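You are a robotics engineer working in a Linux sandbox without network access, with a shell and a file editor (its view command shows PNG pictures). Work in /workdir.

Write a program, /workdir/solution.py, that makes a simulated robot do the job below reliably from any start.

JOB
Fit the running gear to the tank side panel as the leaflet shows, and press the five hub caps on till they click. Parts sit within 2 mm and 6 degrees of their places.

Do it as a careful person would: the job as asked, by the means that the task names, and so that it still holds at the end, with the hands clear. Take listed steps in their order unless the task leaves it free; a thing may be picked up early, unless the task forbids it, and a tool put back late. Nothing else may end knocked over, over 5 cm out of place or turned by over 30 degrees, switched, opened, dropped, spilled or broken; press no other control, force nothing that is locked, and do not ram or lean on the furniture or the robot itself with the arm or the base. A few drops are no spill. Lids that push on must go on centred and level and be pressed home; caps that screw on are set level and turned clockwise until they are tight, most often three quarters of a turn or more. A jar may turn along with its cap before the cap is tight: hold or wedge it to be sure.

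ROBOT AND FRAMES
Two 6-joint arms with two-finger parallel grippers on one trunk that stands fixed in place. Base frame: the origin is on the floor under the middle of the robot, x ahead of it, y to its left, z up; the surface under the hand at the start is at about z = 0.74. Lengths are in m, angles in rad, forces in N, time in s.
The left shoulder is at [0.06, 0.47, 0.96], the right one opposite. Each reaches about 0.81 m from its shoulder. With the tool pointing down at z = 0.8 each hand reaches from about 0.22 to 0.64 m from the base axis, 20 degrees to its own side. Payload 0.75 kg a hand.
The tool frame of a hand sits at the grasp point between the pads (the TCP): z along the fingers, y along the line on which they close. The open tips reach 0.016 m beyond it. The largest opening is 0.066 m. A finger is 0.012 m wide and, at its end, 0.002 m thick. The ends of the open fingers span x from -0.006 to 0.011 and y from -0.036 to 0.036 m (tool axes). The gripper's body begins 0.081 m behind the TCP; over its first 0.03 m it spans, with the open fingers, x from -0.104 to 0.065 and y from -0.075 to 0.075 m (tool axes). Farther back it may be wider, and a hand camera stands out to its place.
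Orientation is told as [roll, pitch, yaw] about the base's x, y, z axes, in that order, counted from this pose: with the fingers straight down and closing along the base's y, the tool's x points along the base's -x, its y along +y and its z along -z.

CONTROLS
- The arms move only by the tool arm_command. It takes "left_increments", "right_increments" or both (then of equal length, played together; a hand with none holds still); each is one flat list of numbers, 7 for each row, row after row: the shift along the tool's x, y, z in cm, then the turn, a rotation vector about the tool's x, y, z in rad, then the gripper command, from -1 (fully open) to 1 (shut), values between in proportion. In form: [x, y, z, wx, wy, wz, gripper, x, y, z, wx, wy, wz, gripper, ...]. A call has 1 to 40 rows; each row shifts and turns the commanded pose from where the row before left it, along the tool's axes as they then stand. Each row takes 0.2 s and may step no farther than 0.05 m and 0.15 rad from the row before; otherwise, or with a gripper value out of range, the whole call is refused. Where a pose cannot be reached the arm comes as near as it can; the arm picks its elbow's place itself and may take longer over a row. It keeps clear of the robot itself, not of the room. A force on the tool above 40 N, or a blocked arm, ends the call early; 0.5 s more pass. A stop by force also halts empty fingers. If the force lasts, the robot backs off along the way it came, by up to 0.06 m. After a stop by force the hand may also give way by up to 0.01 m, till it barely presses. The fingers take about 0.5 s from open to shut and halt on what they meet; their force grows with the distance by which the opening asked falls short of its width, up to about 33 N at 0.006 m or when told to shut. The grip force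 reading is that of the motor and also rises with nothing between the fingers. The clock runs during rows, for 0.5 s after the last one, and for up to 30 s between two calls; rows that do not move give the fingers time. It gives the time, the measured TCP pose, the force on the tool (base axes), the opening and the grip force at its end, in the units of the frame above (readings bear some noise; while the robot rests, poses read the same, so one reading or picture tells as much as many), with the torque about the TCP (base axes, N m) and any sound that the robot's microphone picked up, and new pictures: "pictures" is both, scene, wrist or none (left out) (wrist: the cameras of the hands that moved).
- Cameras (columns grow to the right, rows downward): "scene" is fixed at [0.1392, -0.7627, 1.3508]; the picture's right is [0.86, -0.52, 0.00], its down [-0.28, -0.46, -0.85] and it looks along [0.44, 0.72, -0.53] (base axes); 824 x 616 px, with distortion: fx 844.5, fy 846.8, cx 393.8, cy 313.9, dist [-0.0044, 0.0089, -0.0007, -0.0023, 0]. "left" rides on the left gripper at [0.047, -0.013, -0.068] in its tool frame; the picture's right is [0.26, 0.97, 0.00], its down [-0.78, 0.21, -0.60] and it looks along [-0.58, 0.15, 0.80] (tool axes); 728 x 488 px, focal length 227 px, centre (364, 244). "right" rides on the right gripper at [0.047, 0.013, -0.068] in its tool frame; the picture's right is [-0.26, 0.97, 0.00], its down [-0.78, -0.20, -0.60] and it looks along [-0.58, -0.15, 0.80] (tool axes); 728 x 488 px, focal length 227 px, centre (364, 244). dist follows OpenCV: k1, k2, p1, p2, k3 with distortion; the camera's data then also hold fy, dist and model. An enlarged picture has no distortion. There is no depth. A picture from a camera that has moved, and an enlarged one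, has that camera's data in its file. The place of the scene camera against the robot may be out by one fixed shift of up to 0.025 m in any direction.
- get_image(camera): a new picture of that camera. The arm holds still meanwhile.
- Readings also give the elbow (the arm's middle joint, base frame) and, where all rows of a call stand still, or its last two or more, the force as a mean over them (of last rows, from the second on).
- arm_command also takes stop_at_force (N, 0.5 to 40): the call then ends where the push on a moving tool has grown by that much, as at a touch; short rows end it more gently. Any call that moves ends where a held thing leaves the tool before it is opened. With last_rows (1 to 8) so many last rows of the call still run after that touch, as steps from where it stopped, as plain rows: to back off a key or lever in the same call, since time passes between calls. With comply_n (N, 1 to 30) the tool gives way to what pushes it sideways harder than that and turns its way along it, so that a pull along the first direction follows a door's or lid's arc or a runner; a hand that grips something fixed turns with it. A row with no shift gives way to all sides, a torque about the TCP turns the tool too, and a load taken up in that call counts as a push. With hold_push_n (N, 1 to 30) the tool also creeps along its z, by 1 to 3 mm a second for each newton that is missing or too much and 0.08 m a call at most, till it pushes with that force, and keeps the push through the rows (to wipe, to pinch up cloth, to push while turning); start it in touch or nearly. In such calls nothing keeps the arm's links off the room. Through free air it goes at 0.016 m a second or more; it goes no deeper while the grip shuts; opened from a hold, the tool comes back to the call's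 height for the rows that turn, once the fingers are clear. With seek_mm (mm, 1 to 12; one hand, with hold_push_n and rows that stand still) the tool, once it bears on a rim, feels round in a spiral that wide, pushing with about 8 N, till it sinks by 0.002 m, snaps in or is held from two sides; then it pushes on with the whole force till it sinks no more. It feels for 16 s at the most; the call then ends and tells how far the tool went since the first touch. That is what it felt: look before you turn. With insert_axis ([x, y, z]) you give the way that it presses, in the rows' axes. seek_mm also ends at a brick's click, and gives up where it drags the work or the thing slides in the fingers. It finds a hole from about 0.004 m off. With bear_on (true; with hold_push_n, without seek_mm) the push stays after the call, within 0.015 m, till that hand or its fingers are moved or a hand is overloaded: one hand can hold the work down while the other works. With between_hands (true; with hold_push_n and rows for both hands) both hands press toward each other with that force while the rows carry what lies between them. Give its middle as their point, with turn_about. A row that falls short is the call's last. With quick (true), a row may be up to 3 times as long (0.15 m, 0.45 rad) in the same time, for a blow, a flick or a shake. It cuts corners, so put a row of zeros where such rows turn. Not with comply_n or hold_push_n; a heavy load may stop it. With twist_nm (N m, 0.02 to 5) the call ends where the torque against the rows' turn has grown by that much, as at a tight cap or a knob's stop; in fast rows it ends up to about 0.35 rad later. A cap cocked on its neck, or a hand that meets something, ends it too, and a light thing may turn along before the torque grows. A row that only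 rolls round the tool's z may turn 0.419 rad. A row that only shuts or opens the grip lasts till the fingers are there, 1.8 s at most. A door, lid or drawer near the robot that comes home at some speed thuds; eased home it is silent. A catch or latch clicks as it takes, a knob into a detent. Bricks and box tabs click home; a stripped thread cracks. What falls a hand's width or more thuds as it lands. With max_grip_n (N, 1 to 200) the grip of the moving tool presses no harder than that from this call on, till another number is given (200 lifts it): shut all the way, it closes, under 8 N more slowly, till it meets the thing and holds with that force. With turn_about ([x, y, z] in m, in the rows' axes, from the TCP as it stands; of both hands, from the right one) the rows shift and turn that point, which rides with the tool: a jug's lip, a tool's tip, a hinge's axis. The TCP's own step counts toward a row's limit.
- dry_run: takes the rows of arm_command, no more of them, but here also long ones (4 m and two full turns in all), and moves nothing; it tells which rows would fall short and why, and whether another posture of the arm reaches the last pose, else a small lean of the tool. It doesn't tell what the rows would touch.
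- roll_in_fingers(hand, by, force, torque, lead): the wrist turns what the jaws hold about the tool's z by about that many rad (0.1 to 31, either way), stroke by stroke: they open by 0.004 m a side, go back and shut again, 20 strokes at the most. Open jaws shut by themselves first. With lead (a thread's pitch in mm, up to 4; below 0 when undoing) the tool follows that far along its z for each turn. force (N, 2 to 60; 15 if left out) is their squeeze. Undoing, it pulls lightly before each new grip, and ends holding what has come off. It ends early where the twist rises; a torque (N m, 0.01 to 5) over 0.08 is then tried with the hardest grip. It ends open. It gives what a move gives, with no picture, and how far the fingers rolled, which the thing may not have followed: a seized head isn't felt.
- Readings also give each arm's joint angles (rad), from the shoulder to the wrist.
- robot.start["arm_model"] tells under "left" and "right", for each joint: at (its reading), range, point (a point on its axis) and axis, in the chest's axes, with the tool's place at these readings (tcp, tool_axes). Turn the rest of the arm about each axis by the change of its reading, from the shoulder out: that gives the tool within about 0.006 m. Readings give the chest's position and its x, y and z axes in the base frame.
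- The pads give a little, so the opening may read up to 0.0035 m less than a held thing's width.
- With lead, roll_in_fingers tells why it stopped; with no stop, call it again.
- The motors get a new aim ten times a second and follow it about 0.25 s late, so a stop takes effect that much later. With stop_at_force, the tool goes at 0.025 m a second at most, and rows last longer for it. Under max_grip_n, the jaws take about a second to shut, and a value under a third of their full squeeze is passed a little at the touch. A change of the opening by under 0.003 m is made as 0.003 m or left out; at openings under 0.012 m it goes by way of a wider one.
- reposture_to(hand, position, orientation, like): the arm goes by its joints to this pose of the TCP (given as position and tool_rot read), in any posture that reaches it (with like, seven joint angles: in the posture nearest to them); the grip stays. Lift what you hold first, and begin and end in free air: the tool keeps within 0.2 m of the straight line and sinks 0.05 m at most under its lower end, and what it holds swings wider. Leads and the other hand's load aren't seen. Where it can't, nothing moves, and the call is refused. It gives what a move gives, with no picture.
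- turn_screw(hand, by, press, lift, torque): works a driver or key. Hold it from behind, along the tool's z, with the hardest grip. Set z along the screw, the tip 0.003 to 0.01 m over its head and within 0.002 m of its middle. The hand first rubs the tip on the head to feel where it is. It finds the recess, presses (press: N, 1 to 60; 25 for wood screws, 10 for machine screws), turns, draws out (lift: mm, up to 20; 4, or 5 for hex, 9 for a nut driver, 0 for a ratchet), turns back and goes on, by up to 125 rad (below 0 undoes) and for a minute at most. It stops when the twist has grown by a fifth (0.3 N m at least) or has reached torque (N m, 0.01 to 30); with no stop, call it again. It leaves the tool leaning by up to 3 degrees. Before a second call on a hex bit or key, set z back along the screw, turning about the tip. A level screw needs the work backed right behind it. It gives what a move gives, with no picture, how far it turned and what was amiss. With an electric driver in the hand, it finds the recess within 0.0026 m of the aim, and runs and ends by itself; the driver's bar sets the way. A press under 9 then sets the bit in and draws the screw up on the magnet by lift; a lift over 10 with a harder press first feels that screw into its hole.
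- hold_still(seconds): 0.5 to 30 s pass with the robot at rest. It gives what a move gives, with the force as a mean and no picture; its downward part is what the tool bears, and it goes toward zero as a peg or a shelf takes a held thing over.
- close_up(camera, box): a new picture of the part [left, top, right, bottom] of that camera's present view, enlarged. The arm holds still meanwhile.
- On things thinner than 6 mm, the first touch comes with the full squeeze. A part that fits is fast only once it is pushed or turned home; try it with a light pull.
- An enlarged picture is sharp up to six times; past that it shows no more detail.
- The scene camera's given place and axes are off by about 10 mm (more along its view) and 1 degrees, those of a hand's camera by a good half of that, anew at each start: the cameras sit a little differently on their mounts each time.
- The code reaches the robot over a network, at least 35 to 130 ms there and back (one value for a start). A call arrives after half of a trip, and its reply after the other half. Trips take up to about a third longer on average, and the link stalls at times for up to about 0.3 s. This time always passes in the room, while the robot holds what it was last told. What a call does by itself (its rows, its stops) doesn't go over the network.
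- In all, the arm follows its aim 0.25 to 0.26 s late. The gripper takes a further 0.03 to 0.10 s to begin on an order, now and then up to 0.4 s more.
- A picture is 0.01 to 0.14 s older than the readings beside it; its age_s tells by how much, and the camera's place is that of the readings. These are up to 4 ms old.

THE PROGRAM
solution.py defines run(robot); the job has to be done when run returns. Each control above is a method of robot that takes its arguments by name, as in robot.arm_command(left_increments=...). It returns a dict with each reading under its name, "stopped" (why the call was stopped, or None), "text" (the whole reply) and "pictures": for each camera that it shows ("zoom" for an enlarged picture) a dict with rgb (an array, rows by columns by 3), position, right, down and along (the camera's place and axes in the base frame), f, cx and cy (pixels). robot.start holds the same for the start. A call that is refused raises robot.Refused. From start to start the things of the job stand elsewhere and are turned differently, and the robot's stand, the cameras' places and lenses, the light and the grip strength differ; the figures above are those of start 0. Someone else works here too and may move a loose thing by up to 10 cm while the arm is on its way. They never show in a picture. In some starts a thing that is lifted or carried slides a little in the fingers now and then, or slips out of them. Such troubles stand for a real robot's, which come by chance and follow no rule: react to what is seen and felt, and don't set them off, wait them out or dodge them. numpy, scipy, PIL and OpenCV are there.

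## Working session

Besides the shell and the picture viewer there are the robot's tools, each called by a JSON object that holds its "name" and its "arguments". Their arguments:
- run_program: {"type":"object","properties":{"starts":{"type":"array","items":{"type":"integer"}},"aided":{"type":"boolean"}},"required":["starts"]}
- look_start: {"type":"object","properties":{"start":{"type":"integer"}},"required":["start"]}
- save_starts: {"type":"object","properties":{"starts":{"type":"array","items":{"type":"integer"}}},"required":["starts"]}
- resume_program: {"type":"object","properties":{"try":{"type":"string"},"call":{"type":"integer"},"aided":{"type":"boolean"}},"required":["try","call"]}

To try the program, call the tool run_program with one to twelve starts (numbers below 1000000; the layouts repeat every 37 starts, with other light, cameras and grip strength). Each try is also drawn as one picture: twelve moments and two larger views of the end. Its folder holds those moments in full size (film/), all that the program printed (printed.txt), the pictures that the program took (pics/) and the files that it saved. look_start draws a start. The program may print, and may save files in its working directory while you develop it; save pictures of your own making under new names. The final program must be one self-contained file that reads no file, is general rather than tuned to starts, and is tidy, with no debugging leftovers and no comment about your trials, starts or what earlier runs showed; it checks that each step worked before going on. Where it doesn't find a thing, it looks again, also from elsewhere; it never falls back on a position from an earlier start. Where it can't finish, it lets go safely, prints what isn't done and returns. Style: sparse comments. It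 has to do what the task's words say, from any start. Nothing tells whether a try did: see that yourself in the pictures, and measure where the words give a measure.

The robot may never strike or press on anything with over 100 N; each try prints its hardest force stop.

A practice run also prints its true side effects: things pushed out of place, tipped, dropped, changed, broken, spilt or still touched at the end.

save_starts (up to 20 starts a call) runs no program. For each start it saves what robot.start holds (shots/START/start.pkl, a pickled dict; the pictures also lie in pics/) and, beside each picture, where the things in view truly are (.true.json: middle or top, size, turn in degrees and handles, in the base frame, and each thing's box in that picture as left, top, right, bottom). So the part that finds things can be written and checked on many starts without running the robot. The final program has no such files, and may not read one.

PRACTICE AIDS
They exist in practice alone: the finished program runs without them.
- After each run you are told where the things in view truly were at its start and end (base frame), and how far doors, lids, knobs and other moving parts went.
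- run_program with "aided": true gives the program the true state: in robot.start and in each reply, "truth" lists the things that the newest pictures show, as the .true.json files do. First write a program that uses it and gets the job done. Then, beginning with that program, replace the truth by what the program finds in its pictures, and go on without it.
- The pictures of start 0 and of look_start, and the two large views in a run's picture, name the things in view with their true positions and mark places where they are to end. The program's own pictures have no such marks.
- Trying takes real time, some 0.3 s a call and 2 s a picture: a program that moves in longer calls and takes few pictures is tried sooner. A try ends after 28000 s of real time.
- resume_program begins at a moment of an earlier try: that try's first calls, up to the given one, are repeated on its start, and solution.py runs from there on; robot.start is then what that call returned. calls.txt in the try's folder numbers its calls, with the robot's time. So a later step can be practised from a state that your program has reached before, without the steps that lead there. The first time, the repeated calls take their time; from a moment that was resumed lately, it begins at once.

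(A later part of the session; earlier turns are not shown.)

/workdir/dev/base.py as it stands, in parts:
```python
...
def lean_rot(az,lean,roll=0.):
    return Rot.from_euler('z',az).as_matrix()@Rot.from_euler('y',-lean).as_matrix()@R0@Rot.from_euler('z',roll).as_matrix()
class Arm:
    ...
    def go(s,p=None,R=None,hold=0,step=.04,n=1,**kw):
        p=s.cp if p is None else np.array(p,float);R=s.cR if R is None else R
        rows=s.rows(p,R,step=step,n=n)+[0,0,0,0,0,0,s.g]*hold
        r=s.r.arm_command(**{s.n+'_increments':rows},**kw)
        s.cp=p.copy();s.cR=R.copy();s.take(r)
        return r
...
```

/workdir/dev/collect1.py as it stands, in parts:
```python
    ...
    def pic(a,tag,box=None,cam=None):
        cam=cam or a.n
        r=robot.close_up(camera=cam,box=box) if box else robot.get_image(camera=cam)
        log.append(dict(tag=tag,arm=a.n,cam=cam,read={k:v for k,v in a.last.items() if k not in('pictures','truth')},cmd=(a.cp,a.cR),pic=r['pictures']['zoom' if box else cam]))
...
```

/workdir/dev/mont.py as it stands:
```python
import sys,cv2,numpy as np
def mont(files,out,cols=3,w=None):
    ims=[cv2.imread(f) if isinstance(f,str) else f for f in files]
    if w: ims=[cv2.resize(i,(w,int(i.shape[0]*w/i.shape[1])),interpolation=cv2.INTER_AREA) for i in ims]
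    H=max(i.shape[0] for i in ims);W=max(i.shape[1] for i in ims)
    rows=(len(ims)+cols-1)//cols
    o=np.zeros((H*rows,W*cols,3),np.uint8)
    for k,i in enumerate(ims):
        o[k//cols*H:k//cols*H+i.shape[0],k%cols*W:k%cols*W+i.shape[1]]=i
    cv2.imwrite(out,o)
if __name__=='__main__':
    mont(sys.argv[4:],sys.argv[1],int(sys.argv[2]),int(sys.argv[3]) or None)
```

{"name": "run_program", "arguments": {"starts": [17,22], "aided": true}}

```text
start 17: the program ran to its end; ended at 118 s after 116 calls; force stops 0; side effects: none; picture: runs/006_start17/film.png
truly, at the start (base frame, m): rubber-tyred road wheel middle [0.623, -0.264, 0.759], turned 70.0 degrees; steel-rimmed road wheel middle [0.319, 0.215, 0.756], turned 148.0 degrees; steel-rimmed road wheel middle [0.411, -0.295, 0.759], turned 89.0 degrees; steel-rimmed road wheel middle [0.44, 0.224, 0.759], turned -80.0 degrees; rubber-tyred road wheel middle [0.48, 0.009, 0.759], turned 2.0 degrees; final drive cover middle [0.513, 0.307, 0.753], turned -105.0 degrees; drive wheel middle [0.467, -0.109, 0.758], turned 75.0 degrees; small idler wheel middle [0.518, -0.393, 0.758], turned -138.0 degrees; hub cap middle [0.397, 0.318, 0.754], turned 90.0 degrees; hub cap middle [0.355, 0.134, 0.754], turned 77.0 degrees; hub cap middle [0.574, 0.267, 0.754], turned 13.0 degrees; hub cap middle [0.458, 0.274, 0.754], turned 0.0 degrees; hub cap middle [0.445, -0.052, 0.754], turned -101.0 degrees; wheels project board middle [0.485, 0.0, 0.746], turned -90.0 degrees; tank side panel middle [0.557, 0.0, 0.766], turned -90.0 degrees
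truly, at the end (base frame, m): rubber-tyred road wheel middle [0.623, -0.264, 0.759], turned 70.0 degrees; steel-rimmed road wheel middle [0.319, 0.215, 0.756], turned 148.0 degrees; steel-rimmed road wheel middle [0.411, -0.295, 0.759], turned 89.0 degrees; steel-rimmed road wheel middle [0.44, 0.224, 0.759], turned -80.0 degrees; rubber-tyred road wheel middle [0.48, 0.009, 0.759], turned 2.0 degrees; final drive cover middle [0.513, 0.307, 0.753], turned -105.0 degrees; drive wheel middle [0.467, -0.109, 0.758], turned 75.0 degrees; small idler wheel middle [0.518, -0.393, 0.758], turned -138.0 degrees; hub cap middle [0.397, 0.318, 0.754], turned 90.0 degrees; hub cap middle [0.355, 0.134, 0.754], turned 77.0 degrees; hub cap middle [0.574, 0.267, 0.754], turned 13.0 degrees; hub cap middle [0.458, 0.274, 0.754], turned 0.0 degrees; hub cap middle [0.445, -0.052, 0.754], turned -101.0 degrees; wheels project board middle [0.485, 0.0, 0.746], turned -90.0 degrees; tank side panel middle [0.557, 0.0, 0.766], turned -90.0 degrees
.0 cmd [ 555. -160.  830.] err [-2.   0.9  0.6] rot [0.08 0.38 0.01] F [-12.6, -5.7, 1.3] q [0.489, 0.737, 0.0, 1.274, 0.297, 0.819, -0.738] w 0.066 
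 t 82.6 cmd [ 540. -110.  820.] err [-0.3  0.4  1.7] rot [ 0.17  0.12 -0.16] F [-5.7, -5.3, 3.1] q [0.644, 0.745, 0.0, 1.307, 0.003, 0.641, 0.0] w 0.066 
 t 83.9 cmd [540. -55. 820.] err [-0.3  0.4  0.2] rot [ 0.08  0.14 -0.08] F [-12.6, -10.4, 1.8] q [0.714, 0.845, 0.0, 1.134, 0.003, 0.665, -0.002] w 0.066 
 t 85.1 cmd [540.  -0. 820.] err [-2.   0.7  0.7] rot [-0.11  0.38  0.25] F [-11.1, -11.2, 3.7] q [0.777, 0.939, 0.0, 0.981, 0.005, 0.628, -0.003] w 0.066 
 t 86.5 cmd [540.  -0. 870.] err [ -3.3  -0.9 -21.1] rot [-1.24  1.66 -0.11] F [-0.6, 0.7, -6.4] q [0.717, 0.934, 0.0, 0.885, 0.278, 0.808, -0.49] w 0.066 
 t 89.0 cmd [ 540. -100.  900.] err [ -1.3  -1.3 -16.8] rot [-0.84  1.43 -0.13] F [5.9, 5.6, -4.4] q [0.742, 0.709, 0.0, 1.159, -0.339, 0.906, 0.745] w 0.066 
 t 92.2 cmd [ 500. -250.  920.] err [ -3.3   0.1 -12.1] rot [-0.09  1.85 -0.16] F [1.9, 0.2, -5.3] q [0.461, 0.541, 0.0, 1.295, 0.012, 1.333, -1.002] w 0.066 
 t 96.5 cmd [ 500. -250.  920.] err [-1.8  0.  -8.8] rot [-0.04  1.29  0.14] F [1.4, -1.2, -2.5] q [0.461, 0.536, 0.0, 1.293, 0.01, 1.333, 0.991] w 0.066 
 t 99.3 cmd [ 450. -200.  920.] err [-1.8  0.1  2. ] rot [ 0.53  0.3  -0.05] F [-14.3, -9.7, -2.4] q [0.604, 0.681, 0.0, 1.033, 0.01, 1.728, -0.002] w 0.066 
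 t 101.3 cmd [ 420. -200. 1000.] err [ 1.4 -0.3 -5. ] rot [ 0.08  0.81 -0.09] F [12.5, 7.8, 3.1] q [0.637, 0.335, 0.0, 1.333, 0.01, 1.485, 0.593] w 0.066 
 t 104.9 cmd [ 400. -200.  880.] err [-1.3  0.3  1.4] rot [ 0.72  0.13 -0.59] F [-8.5, -7.1, -0.2] q [0.668, 0.602, 0.0, 1.321, 0.012, 1.562, 0.002] w 0.066 
 t 106.9 cmd [ 400. -200.  880.] err [-1.4  0.   0.9] rot [ 0.61  0.27 -0.36] F [-8.7, -8.0, -0.1] q [0.668, 0.606, 0.0, 1.319, 0.01, 1.566, -0.002] w 0.053 
 t 108.8 cmd [ 400. -200.  880.] err [-1.5  0.4  1.1] rot [ 0.32  0.03 -0.34] F [-9.3, -6.7, 0.2] q [0.67, 0.606, 0.0, 1.318, 0.007, 1.566, 0.003] w 0.0401 
 t 110.7 cmd [ 400. -200.  880.] err [-1.7  0.8  1.2] rot [ 0.4   0.1  -0.37] F [-6.2, -3.9, 0.9] q [0.67, 0.606, 0.0, 1.318, 0.009, 1.566, 0.003] w 0.0259 
 t 112.6 cmd [ 400. -200.  880.] err [-1.5  1.1  0.9] rot [ 0.52  0.12 -0.41] F [-1.5, -1.2, 1.6] q [0.67, 0.606, 0.0, 1.318, 0.009, 1.564, 0.003] w 0.0161 
 t 114.5 cmd [ 400. -200.  880.] err [-2.   0.8  1.1] rot [ 0.34  0.35 -0.41] F [-9.7, -7.8, -1.7] q [0.67, 0.607, 0.0, 1.316, 0.009, 1.569, 0.003] w 0.0

start 22: the program ran to its end; ended at 116 s after 116 calls; force stops 0; side effects: none; picture: runs/006_start22/film.png
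truly, at the start (base frame, m): rubber-tyred road wheel middle [0.47, -0.31, 0.759], turned -121.0 degrees; steel-rimmed road wheel middle [0.624, 0.137, 0.759], turned 179.0 degrees; steel-rimmed road wheel middle [0.482, -0.412, 0.756], turned 85.0 degrees; steel-rimmed road wheel middle [0.616, 0.279, 0.759], turned -172.0 degrees; rubber-tyred road wheel middle [0.465, 0.369, 0.759], turned -66.0 degrees; final drive cover middle [0.619, 0.351, 0.753], turned 177.0 degrees; drive wheel middle [0.497, -0.1, 0.758], turned 90.0 degrees; small idler wheel middle [0.428, -0.24, 0.758], turned 150.0 degrees; hub cap middle [0.372, 0.024, 0.754], turned -128.0 degrees; hub cap middle [0.49, 0.033, 0.754], turned -14.0 degrees; hub cap middle [0.495, 0.101, 0.754], turned 130.0 degrees; hub cap middle [0.409, 0.042, 0.754], turned -112.0 degrees; hub cap middle [0.356, -0.194, 0.754], turned 123.0 degrees; wheels project board middle [0.485, 0.0, 0.746], turned -90.0 degrees; tank side panel middle [0.557, 0.0, 0.766], turned -90.0 degrees
truly, at the end (base frame, m): rubber-tyred road wheel middle [0.47, -0.31, 0.759], turned -121.0 degrees; steel-rimmed road wheel middle [0.624, 0.137, 0.759], turned 179.0 degrees; steel-rimmed road wheel middle [0.482, -0.412, 0.756], turned 85.0 degrees; steel-rimmed road wheel middle [0.616, 0.279, 0.759], turned -172.0 degrees; rubber-tyred road wheel middle [0.465, 0.369, 0.759], turned -66.0 degrees; final drive cover middle [0.619, 0.351, 0.753], turned 177.0 degrees; drive wheel middle [0.497, -0.1, 0.758], turned 90.0 degrees; small idler wheel middle [0.428, -0.24, 0.758], turned 150.0 degrees; hub cap middle [0.372, 0.024, 0.754], turned -128.0 degrees; hub cap middle [0.49, 0.033, 0.754], turned -14.0 degrees; hub cap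 middle [0.495, 0.101, 0.754], turned 130.0 degrees; hub cap middle [0.409, 0.042, 0.754], turned -112.0 degrees; hub cap middle [0.356, -0.194, 0.754], turned 123.0 degrees; wheels project board middle [0.485, 0.0, 0.746], turned -90.0 degrees; tank side panel middle [0.557, 0.0, 0.766], turned -90.0 degrees
55. -160.  830.] err [-1.5 -0.3  1.4] rot [-0.28 -0.27 -0.24] F [-11.8, -5.8, 0.6] q [0.49, 0.73, 0.0, 1.285, 0.283, 0.805, -0.73] w 0.0659 
 t 81.5 cmd [ 540. -110.  820.] err [ 0.5 -0.8  4.9] rot [-0.14 -0.25 -0.1 ] F [-2.9, -2.2, 3.3] q [0.644, 0.738, 0.0, 1.309, -0.009, 0.642, 0.005] w 0.0659 
 t 82.7 cmd [540. -55. 820.] err [-2.5 -1.1  0. ] rot [-0.3   0.04 -0.05] F [-11.2, -10.5, 1.8] q [0.716, 0.836, 0.0, 1.15, -0.009, 0.66, 0.009] w 0.0659 
 t 83.9 cmd [540.  -0. 820.] err [ 0.5 -0.8  0.6] rot [-0.65  0.32 -0.04] F [-12.3, -11.2, 2.1] q [0.775, 0.946, 0.0, 0.965, -0.005, 0.644, 0.002] w 0.0659 
 t 85.3 cmd [540.  -0. 870.] err [ -0.4  -5.4 -23.1] rot [-1.78  1.52 -0.25] F [-0.2, -0.1, -5.8] q [0.712, 0.937, 0.0, 0.881, 0.269, 0.812, -0.49] w 0.0659 
 t 87.7 cmd [ 540. -100.  900.] err [  0.6  -3.  -12.9] rot [-0.85  0.85 -0.13] F [11.0, 10.1, -4.1] q [0.74, 0.702, 0.0, 1.162, -0.346, 0.901, 0.747] w 0.0659 
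 t 90.9 cmd [ 500. -250.  920.] err [ -2.3   0.3 -10.8] rot [-0.73  1.18 -0.33] F [-0.7, -0.6, -4.5] q [0.468, 0.539, 0.0, 1.295, -0.002, 1.333, -0.991] w 0.0659 
 t 95.1 cmd [ 500. -250.  920.] err [-1.9 -0.4 -8.9] rot [-0.53  1.12 -0.09] F [6.5, 1.9, -1.3] q [0.464, 0.536, 0.0, 1.293, 0.002, 1.335, 1.0] w 0.0659 
 t 97.9 cmd [ 450. -200.  920.] err [-0.1 -0.6  1.6] rot [-0.03 -0.16 -0.46] F [-12.6, -9.1, -1.3] q [0.604, 0.684, 0.0, 1.028, 0.0, 1.728, 0.007] w 0.0659 
 t 99.9 cmd [ 420. -200. 1000.] err [ 0.7  0.  -6.5] rot [-0.31  0.68 -0.37] F [12.0, 8.3, 1.6] q [0.642, 0.333, 0.0, 1.34, 0.003, 1.48, 0.604] w 0.0659 
 t 103.5 cmd [ 400. -200.  880.] err [ 1.4 -0.9  2.6] rot [-0.02 -0.23 -0.52] F [-4.1, -2.9, 1.1] q [0.668, 0.609, 0.0, 1.306, -0.002, 1.574, 0.005] w 0.0659 
 t 105.3 cmd [ 400. -200.  880.] err [ 1.5 -0.8  2.6] rot [-0.02 -0.23 -0.52] F [-4.4, -4.6, -0.3] q [0.668, 0.609, 0.0, 1.306, -0.002, 1.574, 0.005] w 0.053 
 t 107.2 cmd [ 400. -200.  880.] err [ 1.7 -0.6  2.6] rot [-0.02 -0.23 -0.52] F [-6.4, -4.0, 0.9] q [0.668, 0.611, 0.0, 1.304, -0.002, 1.574, 0.005] w 0.04 
 t 109.1 cmd [ 400. -200.  880.] err [ 1.8 -0.4  2.7] rot [-0.02 -0.23 -0.52] F [-5.2, -3.9, 0.4] q [0.668, 0.611, 0.0, 1.304, -0.002, 1.574, 0.005] w 0.0259 
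 t 110.9 cmd [ 400. -200.  880.] err [ 1.9 -0.3  2.6] rot [ 0.01 -0.28 -0.52] F [-1.1, -0.4, 1.4] q [0.668, 0.611, 0.0, 1.304, 0.0, 1.574, 0.005] w 0.016 
 t 112.8 cmd [ 400. -200.  880.] err [ 1.8 -0.3  2.5] rot [ 0.06 -0.25 -0.54] F [-0.3, -0.8, 1.2] q [0.668, 0.611, 0.0, 1.304, 0.0, 1.574, 0.005] w 0.0
```

```bash
cd /workdir; ls runs
```

```text
002_start1
004_start22
005_start0
006_start17
006_start22
```

```bash
cd /workdir
cat > dev/vis.py <<'E'
import numpy as np, cv2
from scipy.spatial.transform import Rotation as Rot
from scipy import ndimage
MAT_Z=.748
def expm(v): return Rot.from_rotvec(v).as_matrix()
def logm(R): return Rot.from_matrix(R).as_rotvec()
def unit(v): return v/np.linalg.norm(v,axis=-1,keepdims=True)
class View:
    def __init__(s,pic):
        s.rgb=pic['rgb'];s.f=pic['f'];s.c=np.array([pic['cx'],pic['cy']])-.5
        u,_,vt=np.linalg.svd(np.array([pic['right'],pic['down'],pic['along']]).T)
        s.R=u@vt;s.p=np.array(pic['position'],float)
    def cam(s,P): return (P-s.p)@s.R
    def pix(s,P):
        q=s.cam(P);return q[...,:2]/np.maximum(q[...,2:],1e-4)*s.f+s.c
    def rays(s,uv): return np.concatenate([(uv-s.c)/s.f,np.ones(uv.shape[:-1]+(1,))],-1)
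    def on_plane(s,uv,z):
        d=s.rays(np.asarray(uv,float))@s.R.T
        return s.p+d*((z-s.p[2])/d[...,2:])
def blue_mask(rgb):
    c=cv2.GaussianBlur(rgb,(0,0),1.2).astype(np.float32)
    r,g,b=c[...,0],c[...,1],c[...,2]
    return (b>1.25*r+6)&(b>1.08*g)&(g>1.12*r)&(b>45)
def ridges(v,sigma=1.2):
    mask=cv2.morphologyEx(blue_mask(v.rgb).astype(np.uint8),cv2.MORPH_CLOSE,np.ones((3,3),np.uint8))
    mask=cv2.erode(mask,np.ones((9,9),np.uint8),borderValue=0)>0
    g=np.log(v.rgb.astype(np.float32)@np.float32([.5,.4,.1])+8)
    def d(a,b,s): return ndimage.gaussian_filter(g,s,order=(b,a))
    gx,gy,xx,xy,yy=d(1,0,sigma),d(0,1,sigma),d(2,0,sigma),d(1,1,sigma),d(0,2,sigma)
    power=np.maximum(-(xx+yy)/2+np.hypot((xx-yy)/2,xy),0)*mask
    a=cv2.GaussianBlur(power*(yy-xx),(0,0),3);b=cv2.GaussianBlur(power*-2*xy,(0,0),3)
    ang=np.arctan2(b,a)/2
    nx,ny=np.cos(ang),np.sin(ang)
    curv=-(xx*nx*nx+2*xy*nx*ny+yy*ny*ny)
    t=(gx*nx+gy*ny)/np.maximum(curv,1e-6)
    keep=mask&(curv>.003)&(np.abs(t*nx)<=.55)&(np.abs(t*ny)<=.55)
    y,x=np.nonzero(keep)
    n=np.c_[nx[keep],ny[keep]]
    uv=np.c_[x,y]+n*t[keep][:,None]
    w=curv[keep]
    top=np.argsort(-w)[:7000]
    return uv[top],n[top],w[top]
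def localise(v,phase=None,reach=.025):
    uv,n,w=ridges(v)
    if len(w)<150: return None
    w=np.minimum(w/np.percentile(w,90),1.3)
    ray=v.rays(uv)
    tang=np.c_[-n[:,1],n[:,0],np.zeros(len(n))]
    N=unit(np.cross(ray,tang))
    R=v.R.copy()
    for s in (.15,.1,.07,.05,.04,.03,.03,.02,.02):
        Nw=N@R.T
        k=(np.abs(Nw[:,1])<np.abs(Nw[:,0])).astype(int)
        e=Nw[np.arange(len(k)),k]
        J=np.cross(Nw,np.eye(3)[k])
        W=w**2/(1+(e/s)**2)**2
        R=expm(-np.linalg.solve((J.T*W)@J+1e-3*np.eye(3),(J.T*W)@e))@R
    d=ray@R.T
    good=(np.abs(e)<.12)&(d[:,2]<-.2*np.linalg.norm(d,axis=1))
    uv,n,w,ray,k,d=uv[good],n[good],w[good],ray[good],1-k[good],d[good]
    if min((k==0).sum(),(k==1).sum())<40: return None
    a=d[np.arange(len(k)),k]/-d[:,2]
    near=1/(1+(np.hypot(d[:,0],d[:,1])/d[:,2]/2)**4)
    x=np.arange(100)*.0005
    dist=lambda per:np.abs((x+per/2)%per-per/2)
    h0=v.p[2]-MAT_Z
    sg=max(.0008,.006*h0)
    kern=np.exp(-.5*(dist(.05)/sg)**2)+.3*np.exp(-.5*(dist(.01)/sg)**2)
    kern=np.conj(np.fft.rfft(kern-kern.mean()))
    best=(-1,)
    for h in np.arange(max(h0-reach,.015),h0+reach,.003*h0):
        tot,shift=0,[]
        for j in (0,1):
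            m=k==j
            hist=np.bincount(((v.p[j]+h*a[m])%.05/.0005+.5).astype(int)%100,(w**2*near)[m],100)
            c=np.fft.irfft(np.fft.rfft(hist)*kern,100)
            i=int(np.argmax(c));tot+=c[i]/np.sqrt(hist.sum());shift.append(i*.0005)
        if tot>best[0]: best=(tot,h,np.array(shift))
    _,h,shift=best
    if phase is None: phase=shift
    p=np.r_[v.p[:2]+(phase-shift+.025)%.05-.025,MAT_Z+h]
    idx=np.arange(len(k));E=np.eye(3)[k]
    for per,s in ((.05,4),(.05,3),(.05,2),(.05,1.5),(.05,1),(.01,1),(.01,.7),(.01,.5),(.01,.4),(.01,.4)):
        d=ray@R.T
        t=(MAT_Z-p[2])/d[:,2]
        P=p+d*t[:,None]
        off=(P[idx,k]-phase[k]+per/2)%per-per/2
        G=E.copy();G[:,2]=-d[idx,k]/d[:,2]
        scale=np.linalg.norm((G@R)[:,:2],axis=1)*t/v.f
        e=off/scale
        J=np.c_[G,np.cross(d,G)*t[:,None]]/scale[:,None]
        W=w**(2 if per>.02 else 1)/(1+(e/s)**2)**2*(per/scale>4*s)
        A=(J.T*W)@J
        dx=-np.linalg.solve(A+1e-2*np.eye(6),(J.T*W)@e)
        p=p+dx[:3];R=expm(dx[3:])@R
    fit=[(w**2*(np.abs(e)<.8))[k==j].sum()/(w**2)[k==j].sum() for j in (0,1)]
    major=np.abs((P[idx,k]-phase[k]+.025)%.05-.025)<.004
    inl=np.abs(e)<.8
    ratio=[w[inl&major&(k==j)].mean()/max(w[inl&~major&(k==j)].mean(),1e-6) for j in (0,1)]
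    sd=np.sqrt(np.diag(np.linalg.inv(A+1e-2*np.eye(6))))
    return dict(p=p,R=R,phase=phase,fit=fit,n=int(inl.sum()),sd=sd,ratio=ratio,rms=np.sqrt((W*e*e).sum()/W.sum()),uv=uv,e=e,P=P,k=k,w=w)
E
cat > dev/t2.py <<'E'
import sys,pickle,time
sys.path.insert(0,'dev')
from vis import *
np.set_printoptions(suppress=True,linewidth=200)
for run in sys.argv[1:]:
  log=pickle.load(open(f'runs/{run}/log.pkl','rb'))
  for i,e in enumerate(log):
    if e['tag']!='pose':continue
    v=View(e['pic']);t=time.time();r=localise(v,np.array([.485%.05,0]))
    if r is None: print(i,None);continue
    print(i,e['arm'][0],'h',round(v.p[2]-MAT_Z,3),'dp',np.round((r['p']-v.p)*1000,1),'dR',np.round(np.degrees(logm(r['R']@v.R.T)),2),'fit',np.round(r['fit'],2),r['n'],'ratio',np.round(r['ratio'],1),'rms %.2f sd %.2f'%(r['rms'],r['sd'][:3].max()*1000),'%.2fs'%(time.time()-t))
E
python3 dev/t2.py 006_start22
```

```text
0 l h 0.273 dp [ 2.1  2.5 -3.1] dR [ 2.41 -0.66 -2.88] fit [0.99 0.99] 3355 ratio [3.4 2.2] rms 0.15 sd 0.38 0.05s
1 l h 0.18 dp [ 0.3  3.4 -3.4] dR [ 2.11 -0.26 -3.29] fit [1.   0.99] 5619 ratio [3.5 2.3] rms 0.15 sd 0.17 0.05s
2 l h 0.168 dp [ 3.8  0.6 -2.2] dR [ 2.01 -0.85 -3.55] fit [1.   0.97] 5379 ratio [2.9 2. ] rms 0.16 sd 0.14 0.05s
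3 l h 0.182 dp [ 3.6  1.  -3.5] dR [ 1.93 -1.5  -3.06] fit [1.   0.98] 5627 ratio [2.8 1.9] rms 0.14 sd 0.11 0.05s
4 l h 0.182 dp [ 1.4  3.7 -4.8] dR [ 1.83 -1.31 -3.01] fit [1.   0.97] 4383 ratio [3.2 2.1] rms 0.15 sd 0.20 0.05s
5 l h 0.15 dp [ 3.6  0.5 -2.9] dR [ 2.15 -1.77 -3.35] fit [1.   0.97] 5516 ratio [3.2 2. ] rms 0.14 sd 0.12 0.05s
6 l h 0.193 dp [ 3.   0.7 -3.2] dR [ 1.76 -1.14 -2.59] fit [1.   0.97] 5800 ratio [2.5 1.8] rms 0.15 sd 0.10 0.05s
7 l h 0.12 dp [ 3.6  0.5 -2.5] dR [ 2.58 -0.9  -3.2 ] fit [0.99 0.98] 5289 ratio [3.6 2.3] rms 0.15 sd 0.13 0.06s
8 l h 0.125 dp [ 4.5 -2.  -2. ] dR [ 2.68 -0.91 -3.14] fit [0.99 0.98] 4728 ratio [3.7 2.1] rms 0.15 sd 0.10 0.05s
9 l h 0.115 dp [ 4.2 -0.4 -2.2] dR [ 2.73 -1.07 -3.07] fit [0.99 0.98] 5203 ratio [3.6 2.1] rms 0.17 sd 0.10 0.06s
10 l h 0.113 dp [ 4.4 -1.3 -2.1] dR [ 2.74 -1.34 -2.89] fit [0.98 0.97] 4758 ratio [3.4 2.3] rms 0.16 sd 0.10 0.06s
11 l h 0.103 dp [ 4.6 -1.8 -1.9] dR [ 2.77 -1.58 -2.7 ] fit [0.99 0.98] 4279 ratio [3.7 2.2] rms 0.16 sd 0.09 0.06s
12 l h 0.133 dp [ 4.5 -3.1 -2.3] dR [ 2.77 -1.63 -2.56] fit [0.99 0.98] 4517 ratio [3.4 2.1] rms 0.15 sd 0.11 0.05s
13 l h 0.176 dp [ 4.   0.7 -2.6] dR [ 2.86 -1.25 -2.54] fit [0.99 0.98] 3040 ratio [3.7 2.1] rms 0.15 sd 0.23 0.04s
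14 l h 0.229 dp [ 4.7 -2.9 -1. ] dR [ 2.51 -0.58 -2.83] fit [1.   0.99] 5196 ratio [3.2 2.1] rms 0.16 sd 0.28 0.05s
15 l h 0.232 dp [ 0.4  2.9 -4. ] dR [ 2.04 -0.35 -2.7 ] fit [1.   0.98] 5092 ratio [3.6 2.4] rms 0.16 sd 0.31 0.04s
16 l h 0.253 dp [ 2.6  0.4 -2.5] dR [ 2.06 -0.59 -2.42] fit [1.   0.98] 4783 ratio [3.7 2.2] rms 0.15 sd 0.31 0.04s
17 l h 0.314 dp [ 1.4  2.9 -4.4] dR [ 2.2  -0.97 -2.42] fit [1.   0.95] 4481 ratio [3.1 2.1] rms 0.15 sd 0.43 0.04s
30 r h 0.268 dp [14.6 18.3 -1.7] dR [ 7.26  1.83 -1.24] fit [0.68 0.53] 1591 ratio [2.7 1.6] rms 0.21 sd 0.82 0.04s
31 r h 0.182 dp [ 5.8  2.1 -6.2] dR [-0.89 -0.5  -2.1 ] fit [1.   0.99] 5182 ratio [3.5 2.5] rms 0.15 sd 0.17 0.05s
32 r h 0.166 dp [-3.   5.7 -7.3] dR [-0.11 -1.12 -1.99] fit [1.   0.97] 5380 ratio [2.7 1.9] rms 0.15 sd 0.12 0.05s
33 r h 0.179 dp [ 1.   6.6 -8. ] dR [-0.41 -1.19 -2.  ] fit [1.   0.93] 5481 ratio [2.8 2.1] rms 0.14 sd 0.10 0.05s
34 r h 0.18 dp [ 6.5  2.5 -8.3] dR [-0.88 -0.82 -2.01] fit [1.   0.99] 4698 ratio [3. 2.] rms 0.14 sd 0.16 0.05s
35 r h 0.147 dp [ 2.5  7.6 -5. ] dR [ 0.1  -0.59 -2.06] fit [1.   0.97] 5505 ratio [2.8 2.1] rms 0.14 sd 0.12 0.05s
36 r h 0.19 dp [ 0.2  4.9 -9.6] dR [-0.74 -1.6  -1.71] fit [1.   0.97] 5760 ratio [2.7 1.9] rms 0.15 sd 0.09 0.05s
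37 r h 0.121 dp [ 6.4  6.5 -3.5] dR [ 0.16 -0.63 -2.1 ] fit [1.   0.98] 4871 ratio [3.6 2.3] rms 0.15 sd 0.12 0.05s
38 r h 0.126 dp [ 2.6  9.1 -2.6] dR [ 0.03 -0.17 -2.24] fit [1.   0.99] 4766 ratio [3.7 2.2] rms 0.15 sd 0.10 0.05s
39 r h 0.116 dp [ 6.1  7.4 -2.9] dR [ 0.24 -0.44 -2.07] fit [1.   0.98] 4491 ratio [3.5 2.2] rms 0.16 sd 0.10 0.06s
40 r h 0.108 dp [ 6.5  7.9 -2.6] dR [ 0.24 -0.28 -2.07] fit [0.99 0.98] 4448 ratio [3.3 2.1] rms 0.18 sd 0.09 0.06s
41 r h 0.102 dp [ 6.4  8.6 -2.2] dR [ 0.37 -0.17 -2.01] fit [0.98 0.98] 4184 ratio [3.2 2. ] rms 0.18 sd 0.09 0.06s
42 r h 0.13 dp [ 3.9 10.1 -2. ] dR [ 0.14  0.12 -2.11] fit [0.99 0.99] 4469 ratio [3.2 2. ] rms 0.16 sd 0.11 0.05s
43 r h 0.176 dp [ 9.4  4.3 -3.1] dR [ 0.22 -0.61 -1.88] fit [0.99 0.99] 3131 ratio [3.4 2.2] rms 0.15 sd 0.22 0.05s
44 r h 0.229 dp [-2.2  7.3 -5.8] dR [-0.03 -0.78 -1.96] fit [1. 1.] 5289 ratio [3.1 2. ] rms 0.16 sd 0.25 0.05s
45 r h 0.23 dp [ 8.1 -1.3 -6.4] dR [-0.75  0.02 -2.07] fit [1.   0.99] 4771 ratio [3.6 2.2] rms 0.16 sd 0.26 0.05s
46 r h 0.251 dp [ 1.6  5.1 -8. ] dR [-0.99 -1.22 -1.74] fit [1.   0.98] 4665 ratio [3.4 2.2] rms 0.16 sd 0.26 0.05s
47 r h 0.312 dp [ 5.2  4.4 -7. ] dR [-0.88 -0.75 -2.01] fit [1.   0.94] 4404 ratio [3.  2.1] rms 0.15 sd 0.45 0.04s
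```

```bash
cd /workdir; cat > dev/kin.py <<'E'
import numpy as np
from vis import expm,logm,unit,Rot
R0=np.diag([-1.,1,-1])
def rot_of(rpy): return Rot.from_euler('xyz',rpy).as_matrix()@R0
class Chain:
    def __init__(s,m,chest):
        j=[0,1,3,4,5,6]
        s.at=np.array(m['at'])[j];s.pt=np.array(m['point'])[j]+chest;s.ax=unit(np.array(m['axis'])[j]);s.rng=np.array(m['range'])[j]
        s.tcp=np.array(m['tcp'])+chest
        u,_,vt=np.linalg.svd(np.array(m['tool_axes']).T);s.R=u@vt
    def fk(s,q):
        R=np.eye(3);t=np.zeros(3);pts=[];axs=[]
        for i in range(6):
            pts.append(R@s.pt[i]+t);axs.append(R@s.ax[i])
            E=expm(s.ax[i]*(q[i]-s.at[i]))
            t=t+R@(s.pt[i]-E@s.pt[i]);R=R@E
        p=R@s.tcp+t;axs=np.array(axs);pts=np.array(pts)
        return p,R@s.R,np.r_[np.cross(axs,p-pts).T,axs.T],pts
    def ik(s,p,R,q):
        for _ in range(8):
            a,B,J,_=s.fk(q)
            q=q+np.linalg.solve(J.T@J+1e-8*np.eye(6),J.T@np.r_[p-a,logm(R@B.T)])
        return q
E
cat > dev/t3.py <<'E'
import sys,pickle,time
sys.path.insert(0,'dev')
from vis import *
from kin import *
np.set_printoptions(suppress=True,linewidth=200,precision=2)
for run in sys.argv[1:]:
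  log=pickle.load(open(f'runs/{run}/log.pkl','rb'))
  st=pickle.load(open(f'shots/{int(run.split("start")[1])%37}/start.pkl','rb'))
  for arm in ('left','right'):
    ch=Chain(st['arm_model'][arm],np.array([0,0,.96]))
    A=[];B=[];Q=[]
    for i,e in enumerate(log):
        if e['tag'] not in('pose',) or e['arm']!=arm:continue
        v=View(e['pic']);r=localise(v,np.array([.485%.05,0]))
        if r is None or min(r['fit'])<.85: print(i,'bad');continue
        rd=e['read'];q=np.array(rd[arm+'_joint angles'])[[0,1,3,4,5,6]]
        p=np.array(rd[arm+'_position']);R=rot_of(rd[arm+'_tool_rot'])
        a,Rb,J,pts=ch.fk(q)
        q2=ch.ik(p,R,q);qc=ch.ik(*e['cmd'],q)
        if run==sys.argv[1] and arm=='left':print('fkerr',(a-p)*1000,'cam',R.T@(v.p-p)*1000,'q-qc',(q2-qc)*1000)
        Jc=J.copy();Jc[:3]+=np.cross(J[3:].T,v.p-a).T
        M=np.zeros((6,6));M[:3,:3]=R;M[3:,3:]=R
        # gravity torques
        ms=[(.8,(pts[1]+pts[2])/2,2),(.9,(pts[2]+pts[4])/2,3),(.9,(pts[4]+a)/2,6)]
        tau=np.array([sum(m*np.cross(c-pts[j],[0,0,-9.8])@J[3:,j] for m,c,k in ms if j<k) for j in range(6)])
        A.append((Jc,M,tau,np.sign(q2-qc)));B.append(np.r_[r['p']-v.p,logm(r['R']@v.R.T)])
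    B=np.array(B);W=np.array([1,1,1,.2,.2,.2])
    for name,f in (('off',lambda Jc,M,t,s:np.c_[Jc,M]),('off+grav',lambda Jc,M,t,s:np.c_[Jc,M,Jc*t*.3]),('+gsign',lambda Jc,M,t,s:np.c_[Jc,M,Jc*t*.3,Jc*np.tanh(t/.1)*.3]),('+play',lambda Jc,M,t,s:np.c_[Jc,M,Jc*t*.3,Jc*s*.3]),('+base',lambda Jc,M,t,s:np.c_[Jc,M,Jc*t*.3,np.eye(6)[:,:3]*.3])):
        X=np.array([f(*a) for a in A]);Xw=(X*W[:,None]).reshape(-1,X.shape[2]);y=(B*W).ravel()
        x=np.linalg.solve(Xw.T@Xw+1e-4*np.eye(X.shape[2]),Xw.T@y)
        res=B-X@x
        print(run,arm,name,'rms mm',res[:,:3].std(0)*1000,'deg',np.degrees(res[:,3:].std(0)))
        if name=='off+grav':print('    off deg',np.degrees(x[:6]),'cam mm',x[6:9]*1000,np.degrees(x[9:12]),'grav',np.degrees(x[12:]*.3))
E
python3 dev/t3.py 006_start22 006_start17
```

```text
fkerr [ 0.19 -0.14 -0.02] cam [ 47.77 -12.38 -67.65] q-qc [-3.08 -2.76 -9.32  7.41  5.09 -2.87]
fkerr [-0.04  0.46  0.27] cam [ 47.42 -12.02 -67.99] q-qc [ 3.98 -5.67 10.53 11.2  -2.02 -7.78]
fkerr [-0.06 -0.46  0.31] cam [ 47.85 -12.64 -67.65] q-qc [-6.19  8.92 -4.78 12.91  2.65 -4.77]
fkerr [-0.06  0.1  -0.38] cam [ 47.87 -11.99 -67.72] q-qc [  6.77 -11.38  10.81   2.17  -0.44   5.02]
fkerr [ 0.69 -0.13  0.39] cam [ 47.25 -12.6  -67.67] q-qc [ 1.93 -6.05  1.    1.34  3.48  4.51]
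fkerr [ 0.04 -0.03  0.19] cam [ 47.91 -12.66 -67.79] q-qc [  2.81  19.09 -10.85  -4.78   7.78  10.42]
fkerr [0.15 0.21 0.05] cam [ 47.48 -12.32 -67.52] q-qc [ 1.48 -4.05 -1.53  2.59  2.58 -1.19]
fkerr [-0.41  0.57 -0.79] cam [ 47.79 -12.34 -67.74] q-qc [ -1.7   24.72 -25.44  11.23  16.71  -3.63]
fkerr [-0.49  0.18 -0.01] cam [ 47.78 -12.58 -67.81] q-qc [ 4.2  -3.45  9.3   6.49 -6.47  1.36]
fkerr [0.1  0.03 0.51] cam [ 47.52 -12.27 -67.68] q-qc [ 3.04 -1.45 -7.91  9.72 12.32  0.86]
fkerr [-0.08 -0.24  0.37] cam [ 47.61 -12.47 -67.92] q-qc [ 0.33 -3.22 -7.72 11.73 16.98 -9.81]
fkerr [0.43 0.25 0.95] cam [ 47.75 -12.64 -67.83] q-qc [  5.35   2.49 -12.59   5.54  15.05   4.  ]
fkerr [-0.01  0.24 -0.38] cam [ 47.79 -12.   -67.88] q-qc [  5.38  38.35 -14.82  -1.29  11.7   12.64]
fkerr [-0.29 -0.38 -0.39] cam [ 47.65 -12.3  -67.7 ] q-qc [-3.32 24.01 -2.89 12.57  3.73 -1.09]
fkerr [ 0.16 -0.21  0.06] cam [ 48.36 -12.52 -67.83] q-qc [-3.01 17.22 10.56 14.55 -9.48 -4.1 ]
fkerr [-0.33 -0.08 -0.27] cam [ 47.1  -12.34 -67.79] q-qc [-2.92 14.44  5.68 13.11  2.5  -8.63]
fkerr [ 0.14  0.12 -0.5 ] cam [ 47.32 -12.29 -67.55] q-qc [-1.57 -9.1   7.89 12.74 -0.82  3.86]
fkerr [-0.47 -0.37 -0.02] cam [ 47.41 -12.23 -67.75] q-qc [ -7.41  15.81  -1.69  14.79  -1.11 -10.26]
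006_start22 left off rms mm [1.02 0.8  0.44] deg [0.06 0.14 0.06]
006_start22 left off+grav rms mm [0.85 0.7  0.61] deg [0.07 0.15 0.06]
    off deg [ 0.64 -0.19  0.87 -2.39  0.63 -1.11] cam mm [-2.19  1.71  3.8 ] [-0.09  0.34  0.35] grav [ 0.    0.04 -0.35 -0.06  0.2  -0.01]
006_start22 left +gsign rms mm [0.85 0.69 0.61] deg [0.07 0.15 0.06]
006_start22 left +play rms mm [0.76 0.56 0.53] deg [0.08 0.15 0.07]
006_start22 left +base rms mm [0.67 0.43 0.41] deg [0.06 0.11 0.05]
30 bad
006_start22 right off rms mm [0.9  0.66 0.76] deg [0.1  0.15 0.07]
006_start22 right off+grav rms mm [0.68 0.58 0.74] deg [0.11 0.16 0.08]
    off deg [ 0.01 -0.75  1.74 -0.28 -0.16 -0.36] cam mm [-6.65  3.58  7.58] [ 0.78 -0.23  2.45] grav [ 0.    0.07 -0.43 -0.12  0.11 -0.01]
006_start22 right +gsign rms mm [0.68 0.58 0.74] deg [0.11 0.16 0.08]
006_start22 right +play rms mm [0.65 0.52 0.66] deg [0.1  0.14 0.08]
006_start22 right +base rms mm [0.67 0.5  0.72] deg [0.11 0.14 0.07]
006_start17 left off rms mm [1.12 1.36 0.81] deg [0.1  0.17 0.09]
006_start17 left off+grav rms mm [0.94 1.18 0.95] deg [0.1  0.2  0.09]
    off deg [ 0.73  0.57  0.44 -3.33  1.96  1.21] cam mm [-1.67  1.89 -3.86] [-0.15  0.11  0.63] grav [ 0.    0.04 -0.48 -0.17  0.26  0.  ]
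006_start17 left +gsign rms mm [0.94 1.18 0.95] deg [0.11 0.19 0.09]
006_start17 left +play rms mm [0.8  1.05 0.83] deg [0.13 0.19 0.1 ]
006_start17 left +base rms mm [0.85 0.63 0.77] deg [0.08 0.14 0.08]
34 bad
006_start17 right off rms mm [ 1.44 10.55  2.06] deg [0.29 0.18 0.09]
006_start17 right off+grav rms mm [ 1.56 10.25  1.56] deg [0.32 0.27 0.13]
    off deg [ 2.85 -3.24  0.11 -6.83 -0.59 -4.76] cam mm [-11.67  -0.33   4.09] [ 0.19 -0.68  5.61] grav [ 0.    0.23  0.34  2.98 -0.43 -0.  ]
006_start17 right +gsign rms mm [ 1.55 10.22  1.57] deg [0.35 0.27 0.16]
006_start17 right +play rms mm [1.52 9.74 1.64] deg [0.37 0.33 0.18]
006_start17 right +base rms mm [2.23 9.34 1.38] deg [0.43 0.38 0.45]
```

```bash
cd /workdir; python3 dev/t2.py 006_start17 | grep " r " | cut -c1-110; python3 - <<'E'
import pickle,sys,cv2
sys.path.insert(0,'dev')
from mont import mont
log=pickle.load(open('runs/006_start17/log.pkl','rb'))
mont([log[i]['pic']['rgb'][...,::-1] for i in (18,19,24,25,28,29)],'/tmp/m.png',2)
E
```

```text
30 r h 0.27 dp [4.7 3.  0.1] dR [-5.24 -4.23  4.17] fit [1.   0.98] 3736 ratio [3.3 2.3] rms 0.14 sd 0.36 0.04
31 r h 0.18 dp [ 1.9  0.7 -1.7] dR [-5.29 -3.52  5.42] fit [1.   0.99] 4945 ratio [3.9 2.6] rms 0.14 sd 0.18 0
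32 r h 0.167 dp [4.5 8.3 1.5] dR [-3.3  -4.2   6.22] fit [0.99 0.92] 5535 ratio [3.  1.9] rms 0.15 sd 0.15 0.0
33 r h 0.179 dp [ 1.1  8.6 -2.7] dR [-2.95 -5.76  4.67] fit [0.99 0.98] 5605 ratio [2.8 2. ] rms 0.15 sd 0.12 
34 r h 0.18 dp [ 3.7 13.9 -8.2] dR [-6.15 -4.66  3.55] fit [0.71 0.34] 1869 ratio [3.2 1.7] rms 0.21 sd 0.23 0
35 r h 0.149 dp [-1.7  9.4  0.2] dR [-2.54 -5.19  5.86] fit [0.99 0.97] 5440 ratio [3.2 2.2] rms 0.14 sd 0.13 
36 r h 0.191 dp [-0.2  9.8 -5.3] dR [-3.2  -5.99  3.65] fit [0.99 0.98] 5606 ratio [2.5 2. ] rms 0.17 sd 0.10 
37 r h 0.119 dp [1.2 9.4 1.5] dR [-4.61 -4.01  5.4 ] fit [1.   0.99] 5447 ratio [3.7 2.5] rms 0.14 sd 0.13 0.0
38 r h 0.126 dp [ 0.5 11.1  1.3] dR [-5.04 -3.83  4.61] fit [1.   0.98] 4020 ratio [4.2 2.4] rms 0.15 sd 0.11 
39 r h 0.113 dp [-0.5 10.7  0.9] dR [-4.19 -4.56  5.1 ] fit [1.   0.99] 4150 ratio [3.8 2.4] rms 0.15 sd 0.11 
40 r h 0.108 dp [-1.8 11.7  1.1] dR [-4.06 -4.88  4.71] fit [0.99 0.99] 3501 ratio [3.6 2.5] rms 0.18 sd 0.10 
41 r h 0.101 dp [-3.6 12.5  0.9] dR [-3.85 -5.19  4.4 ] fit [1.   0.97] 4171 ratio [4.  2.4] rms 0.17 sd 0.09 
42 r h 0.131 dp [-2.8 12.9 -0.2] dR [-4.36 -5.04  3.47] fit [0.99 1.  ] 4398 ratio [3.8 2.3] rms 0.16 sd 0.11 
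43 r h 0.173 dp [-0.9  9.8  1.9] dR [-4.17 -5.42  4.35] fit [1.   0.98] 2661 ratio [4.5 2.1] rms 0.14 sd 0.29 
44 r h 0.227 dp [ 3.1 13.3  4.4] dR [-5.32 -3.85  3.81] fit [0.99 0.99] 5553 ratio [3.5 2.1] rms 0.15 sd 0.27 
45 r h 0.23 dp [ 0.4  1.9 -3.8] dR [-5.63 -4.02  3.66] fit [0.99 0.99] 5167 ratio [4.1 2.4] rms 0.15 sd 0.30 0
46 r h 0.252 dp [ 2.3  9.4 -3.4] dR [-5.02 -4.89  2.99] fit [1.   0.97] 5238 ratio [3.7 2.3] rms 0.14 sd 0.29 
47 r h 0.314 dp [  1.9 -44.3  -3.6] dR [-5.05 -5.37  2.68] fit [0.95 0.94] 4579 ratio [3.1 2.2] rms 0.15 sd 0.
```

View /tmp/m.png

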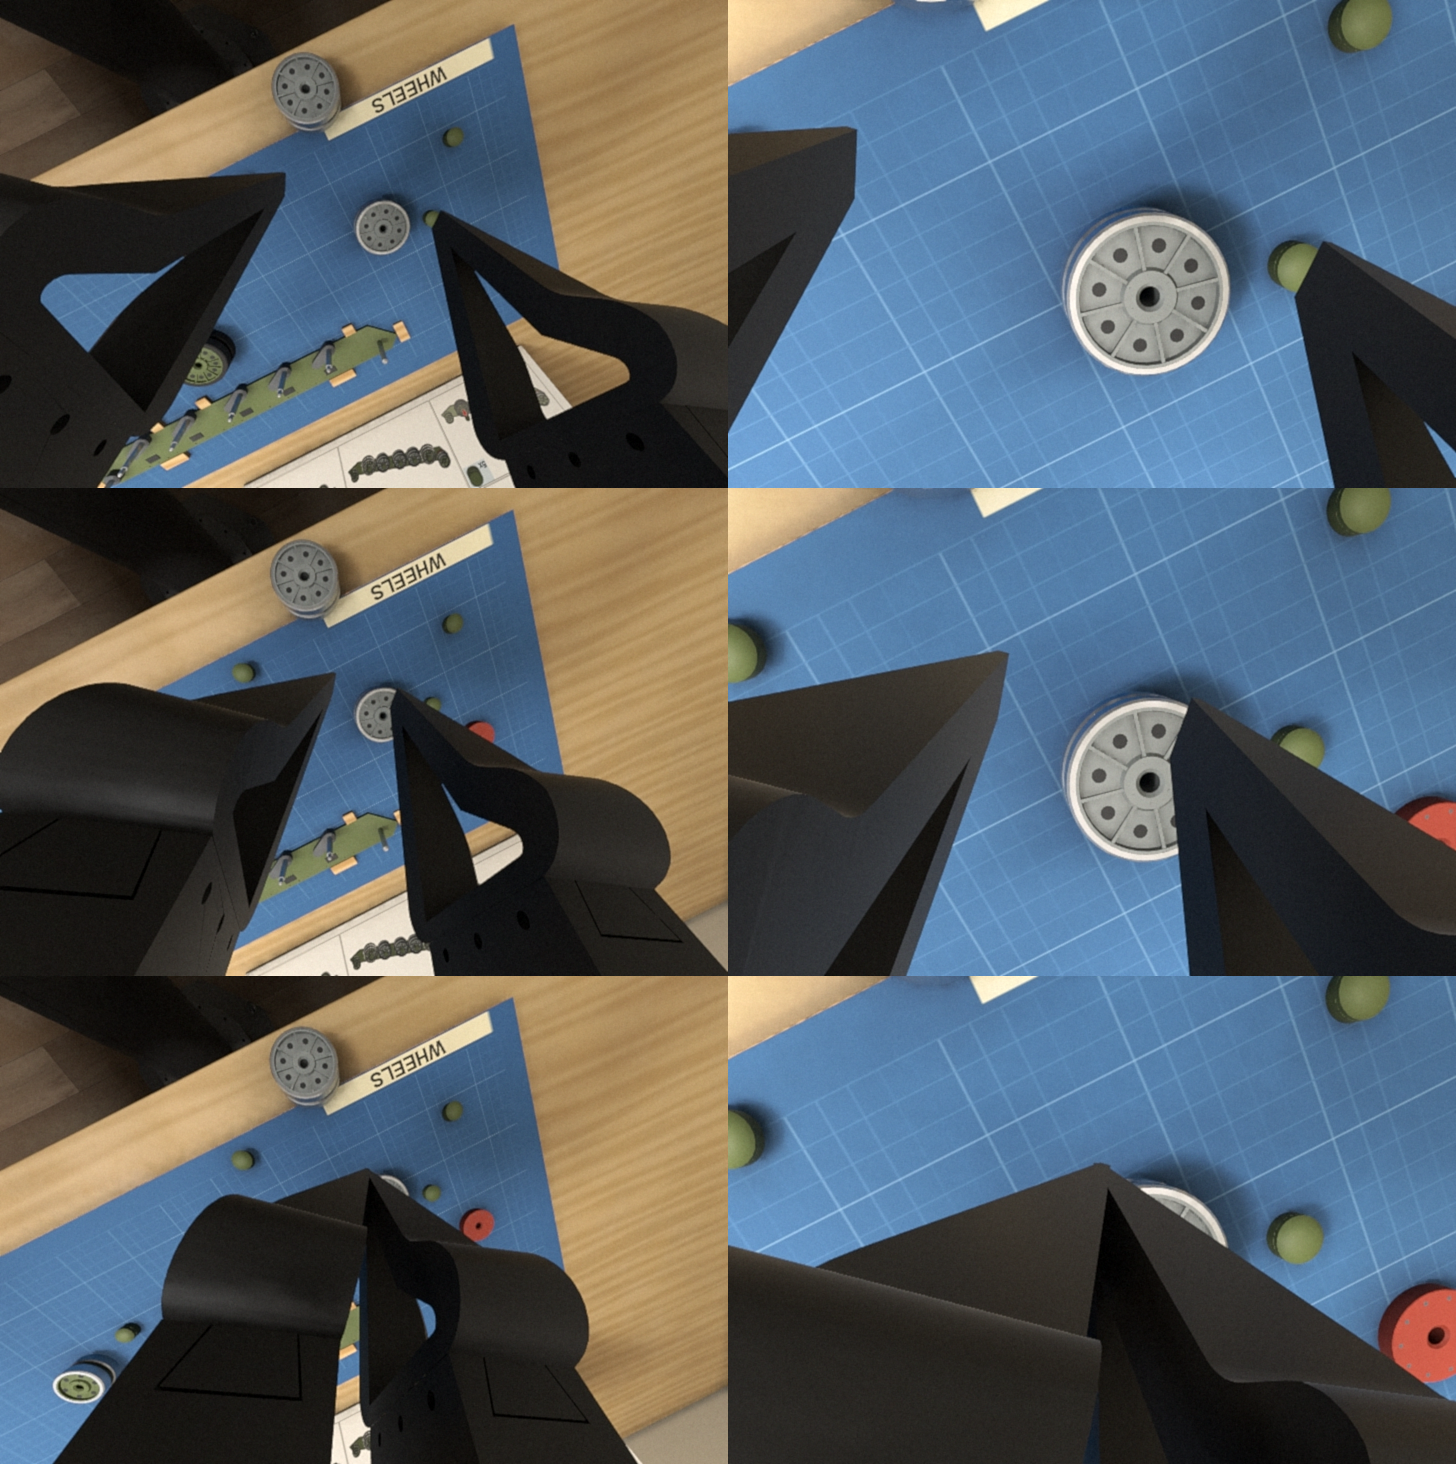

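```bash
cd /workdir; cat > dev/cat.sh <<'E'
#!/bin/bash
# concatenates dev modules into solution.py (development only)
cat "$@" | grep -v -E '^from (vis|kin|base) import' > /workdir/solution.py
E
chmod +x dev/cat.sh
cat > dev/collect2.py <<'E'
def run(robot):
    L=Arm(robot,'left');Rr=Arm(robot,'right')
    log=[]
    T=robot.start['truth']
    bx,by=[t for t in T if 'board' in t['name']][0]['centre'][:2]
    ch=Chain(robot.start['arm_model']['left'],np.array([0,0,.96]))
    a=L
    def qs(a): return np.array(a.last[a.n+'_joint angles'])[[0,1,3,4,5,6]]
    Rr.go([.27,-.38,1.02],lean_rot(0,0))
    x,y=bx+.05,.03
    a.go([x,y,.86],lean_rot(np.arctan2(y-.47,x-.06),.5))
    a.go([x,y,.83],hold=2)
    ph=np.array([bx%.05,by%.05])
    qc=ch.ik(a.cp,a.cR,qs(a))
    def step(dq,tag,hold=0):
        nonlocal qc
        qc=qc+dq
        p,R,_,_=ch.fk(qc)
        a.go(p,R,hold=hold)
        r=localise(View(a.r.get_image(camera='left')['pictures']['left']),ph)
        log.append(dict(tag=tag,qc=qc.copy(),q=qs(a),p=a.p,R=a.R,cam=(r['p'],r['R']),F=a.last['left_contact_force'],T=a.last['left_wrist_torque'],t=a.last['time_s']))
    for j,d,n in ((0,.001,16),(2,.002,20),(1,.003,18),(4,.003,12),(3,.003,12),(5,.003,12)):
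        e=np.eye(6)[j]*d
        for s in ((-1,1) if j==1 else (1,-1)):
            for i in range(n): step(s*e,j)
        if j==0:
            for i in range(8): step(e,j)
    for i in range(5): step(np.zeros(6),6,hold=10)
    pickle.dump((log,robot.start['arm_model']),open('log.pkl','wb'))
    a.go([.3,.35,1.02],lean_rot(0,0))
    side=[]
    for roll in (0,np.pi/2,-.8):
        Rr.go([.35,-.25,.9],lean_rot(0,0,roll),hold=2)
        v=View(robot.start['pictures']['scene']);c=v.pix(Rr.p+[0,0,.12])
        r=robot.close_up(camera='scene',box=[int(max(c[0]-240,0)),int(max(c[1]-180,0)),int(min(c[0]+240,824)),int(min(c[1]+180,616))])
        side.append((Rr.p,Rr.R,r['pictures']['zoom']))
    pickle.dump(side,open('side.pkl','wb'))
E
dev/cat.sh dev/vis.py dev/kin.py dev/base.py dev/collect2.py
```

```text
(no output)
```

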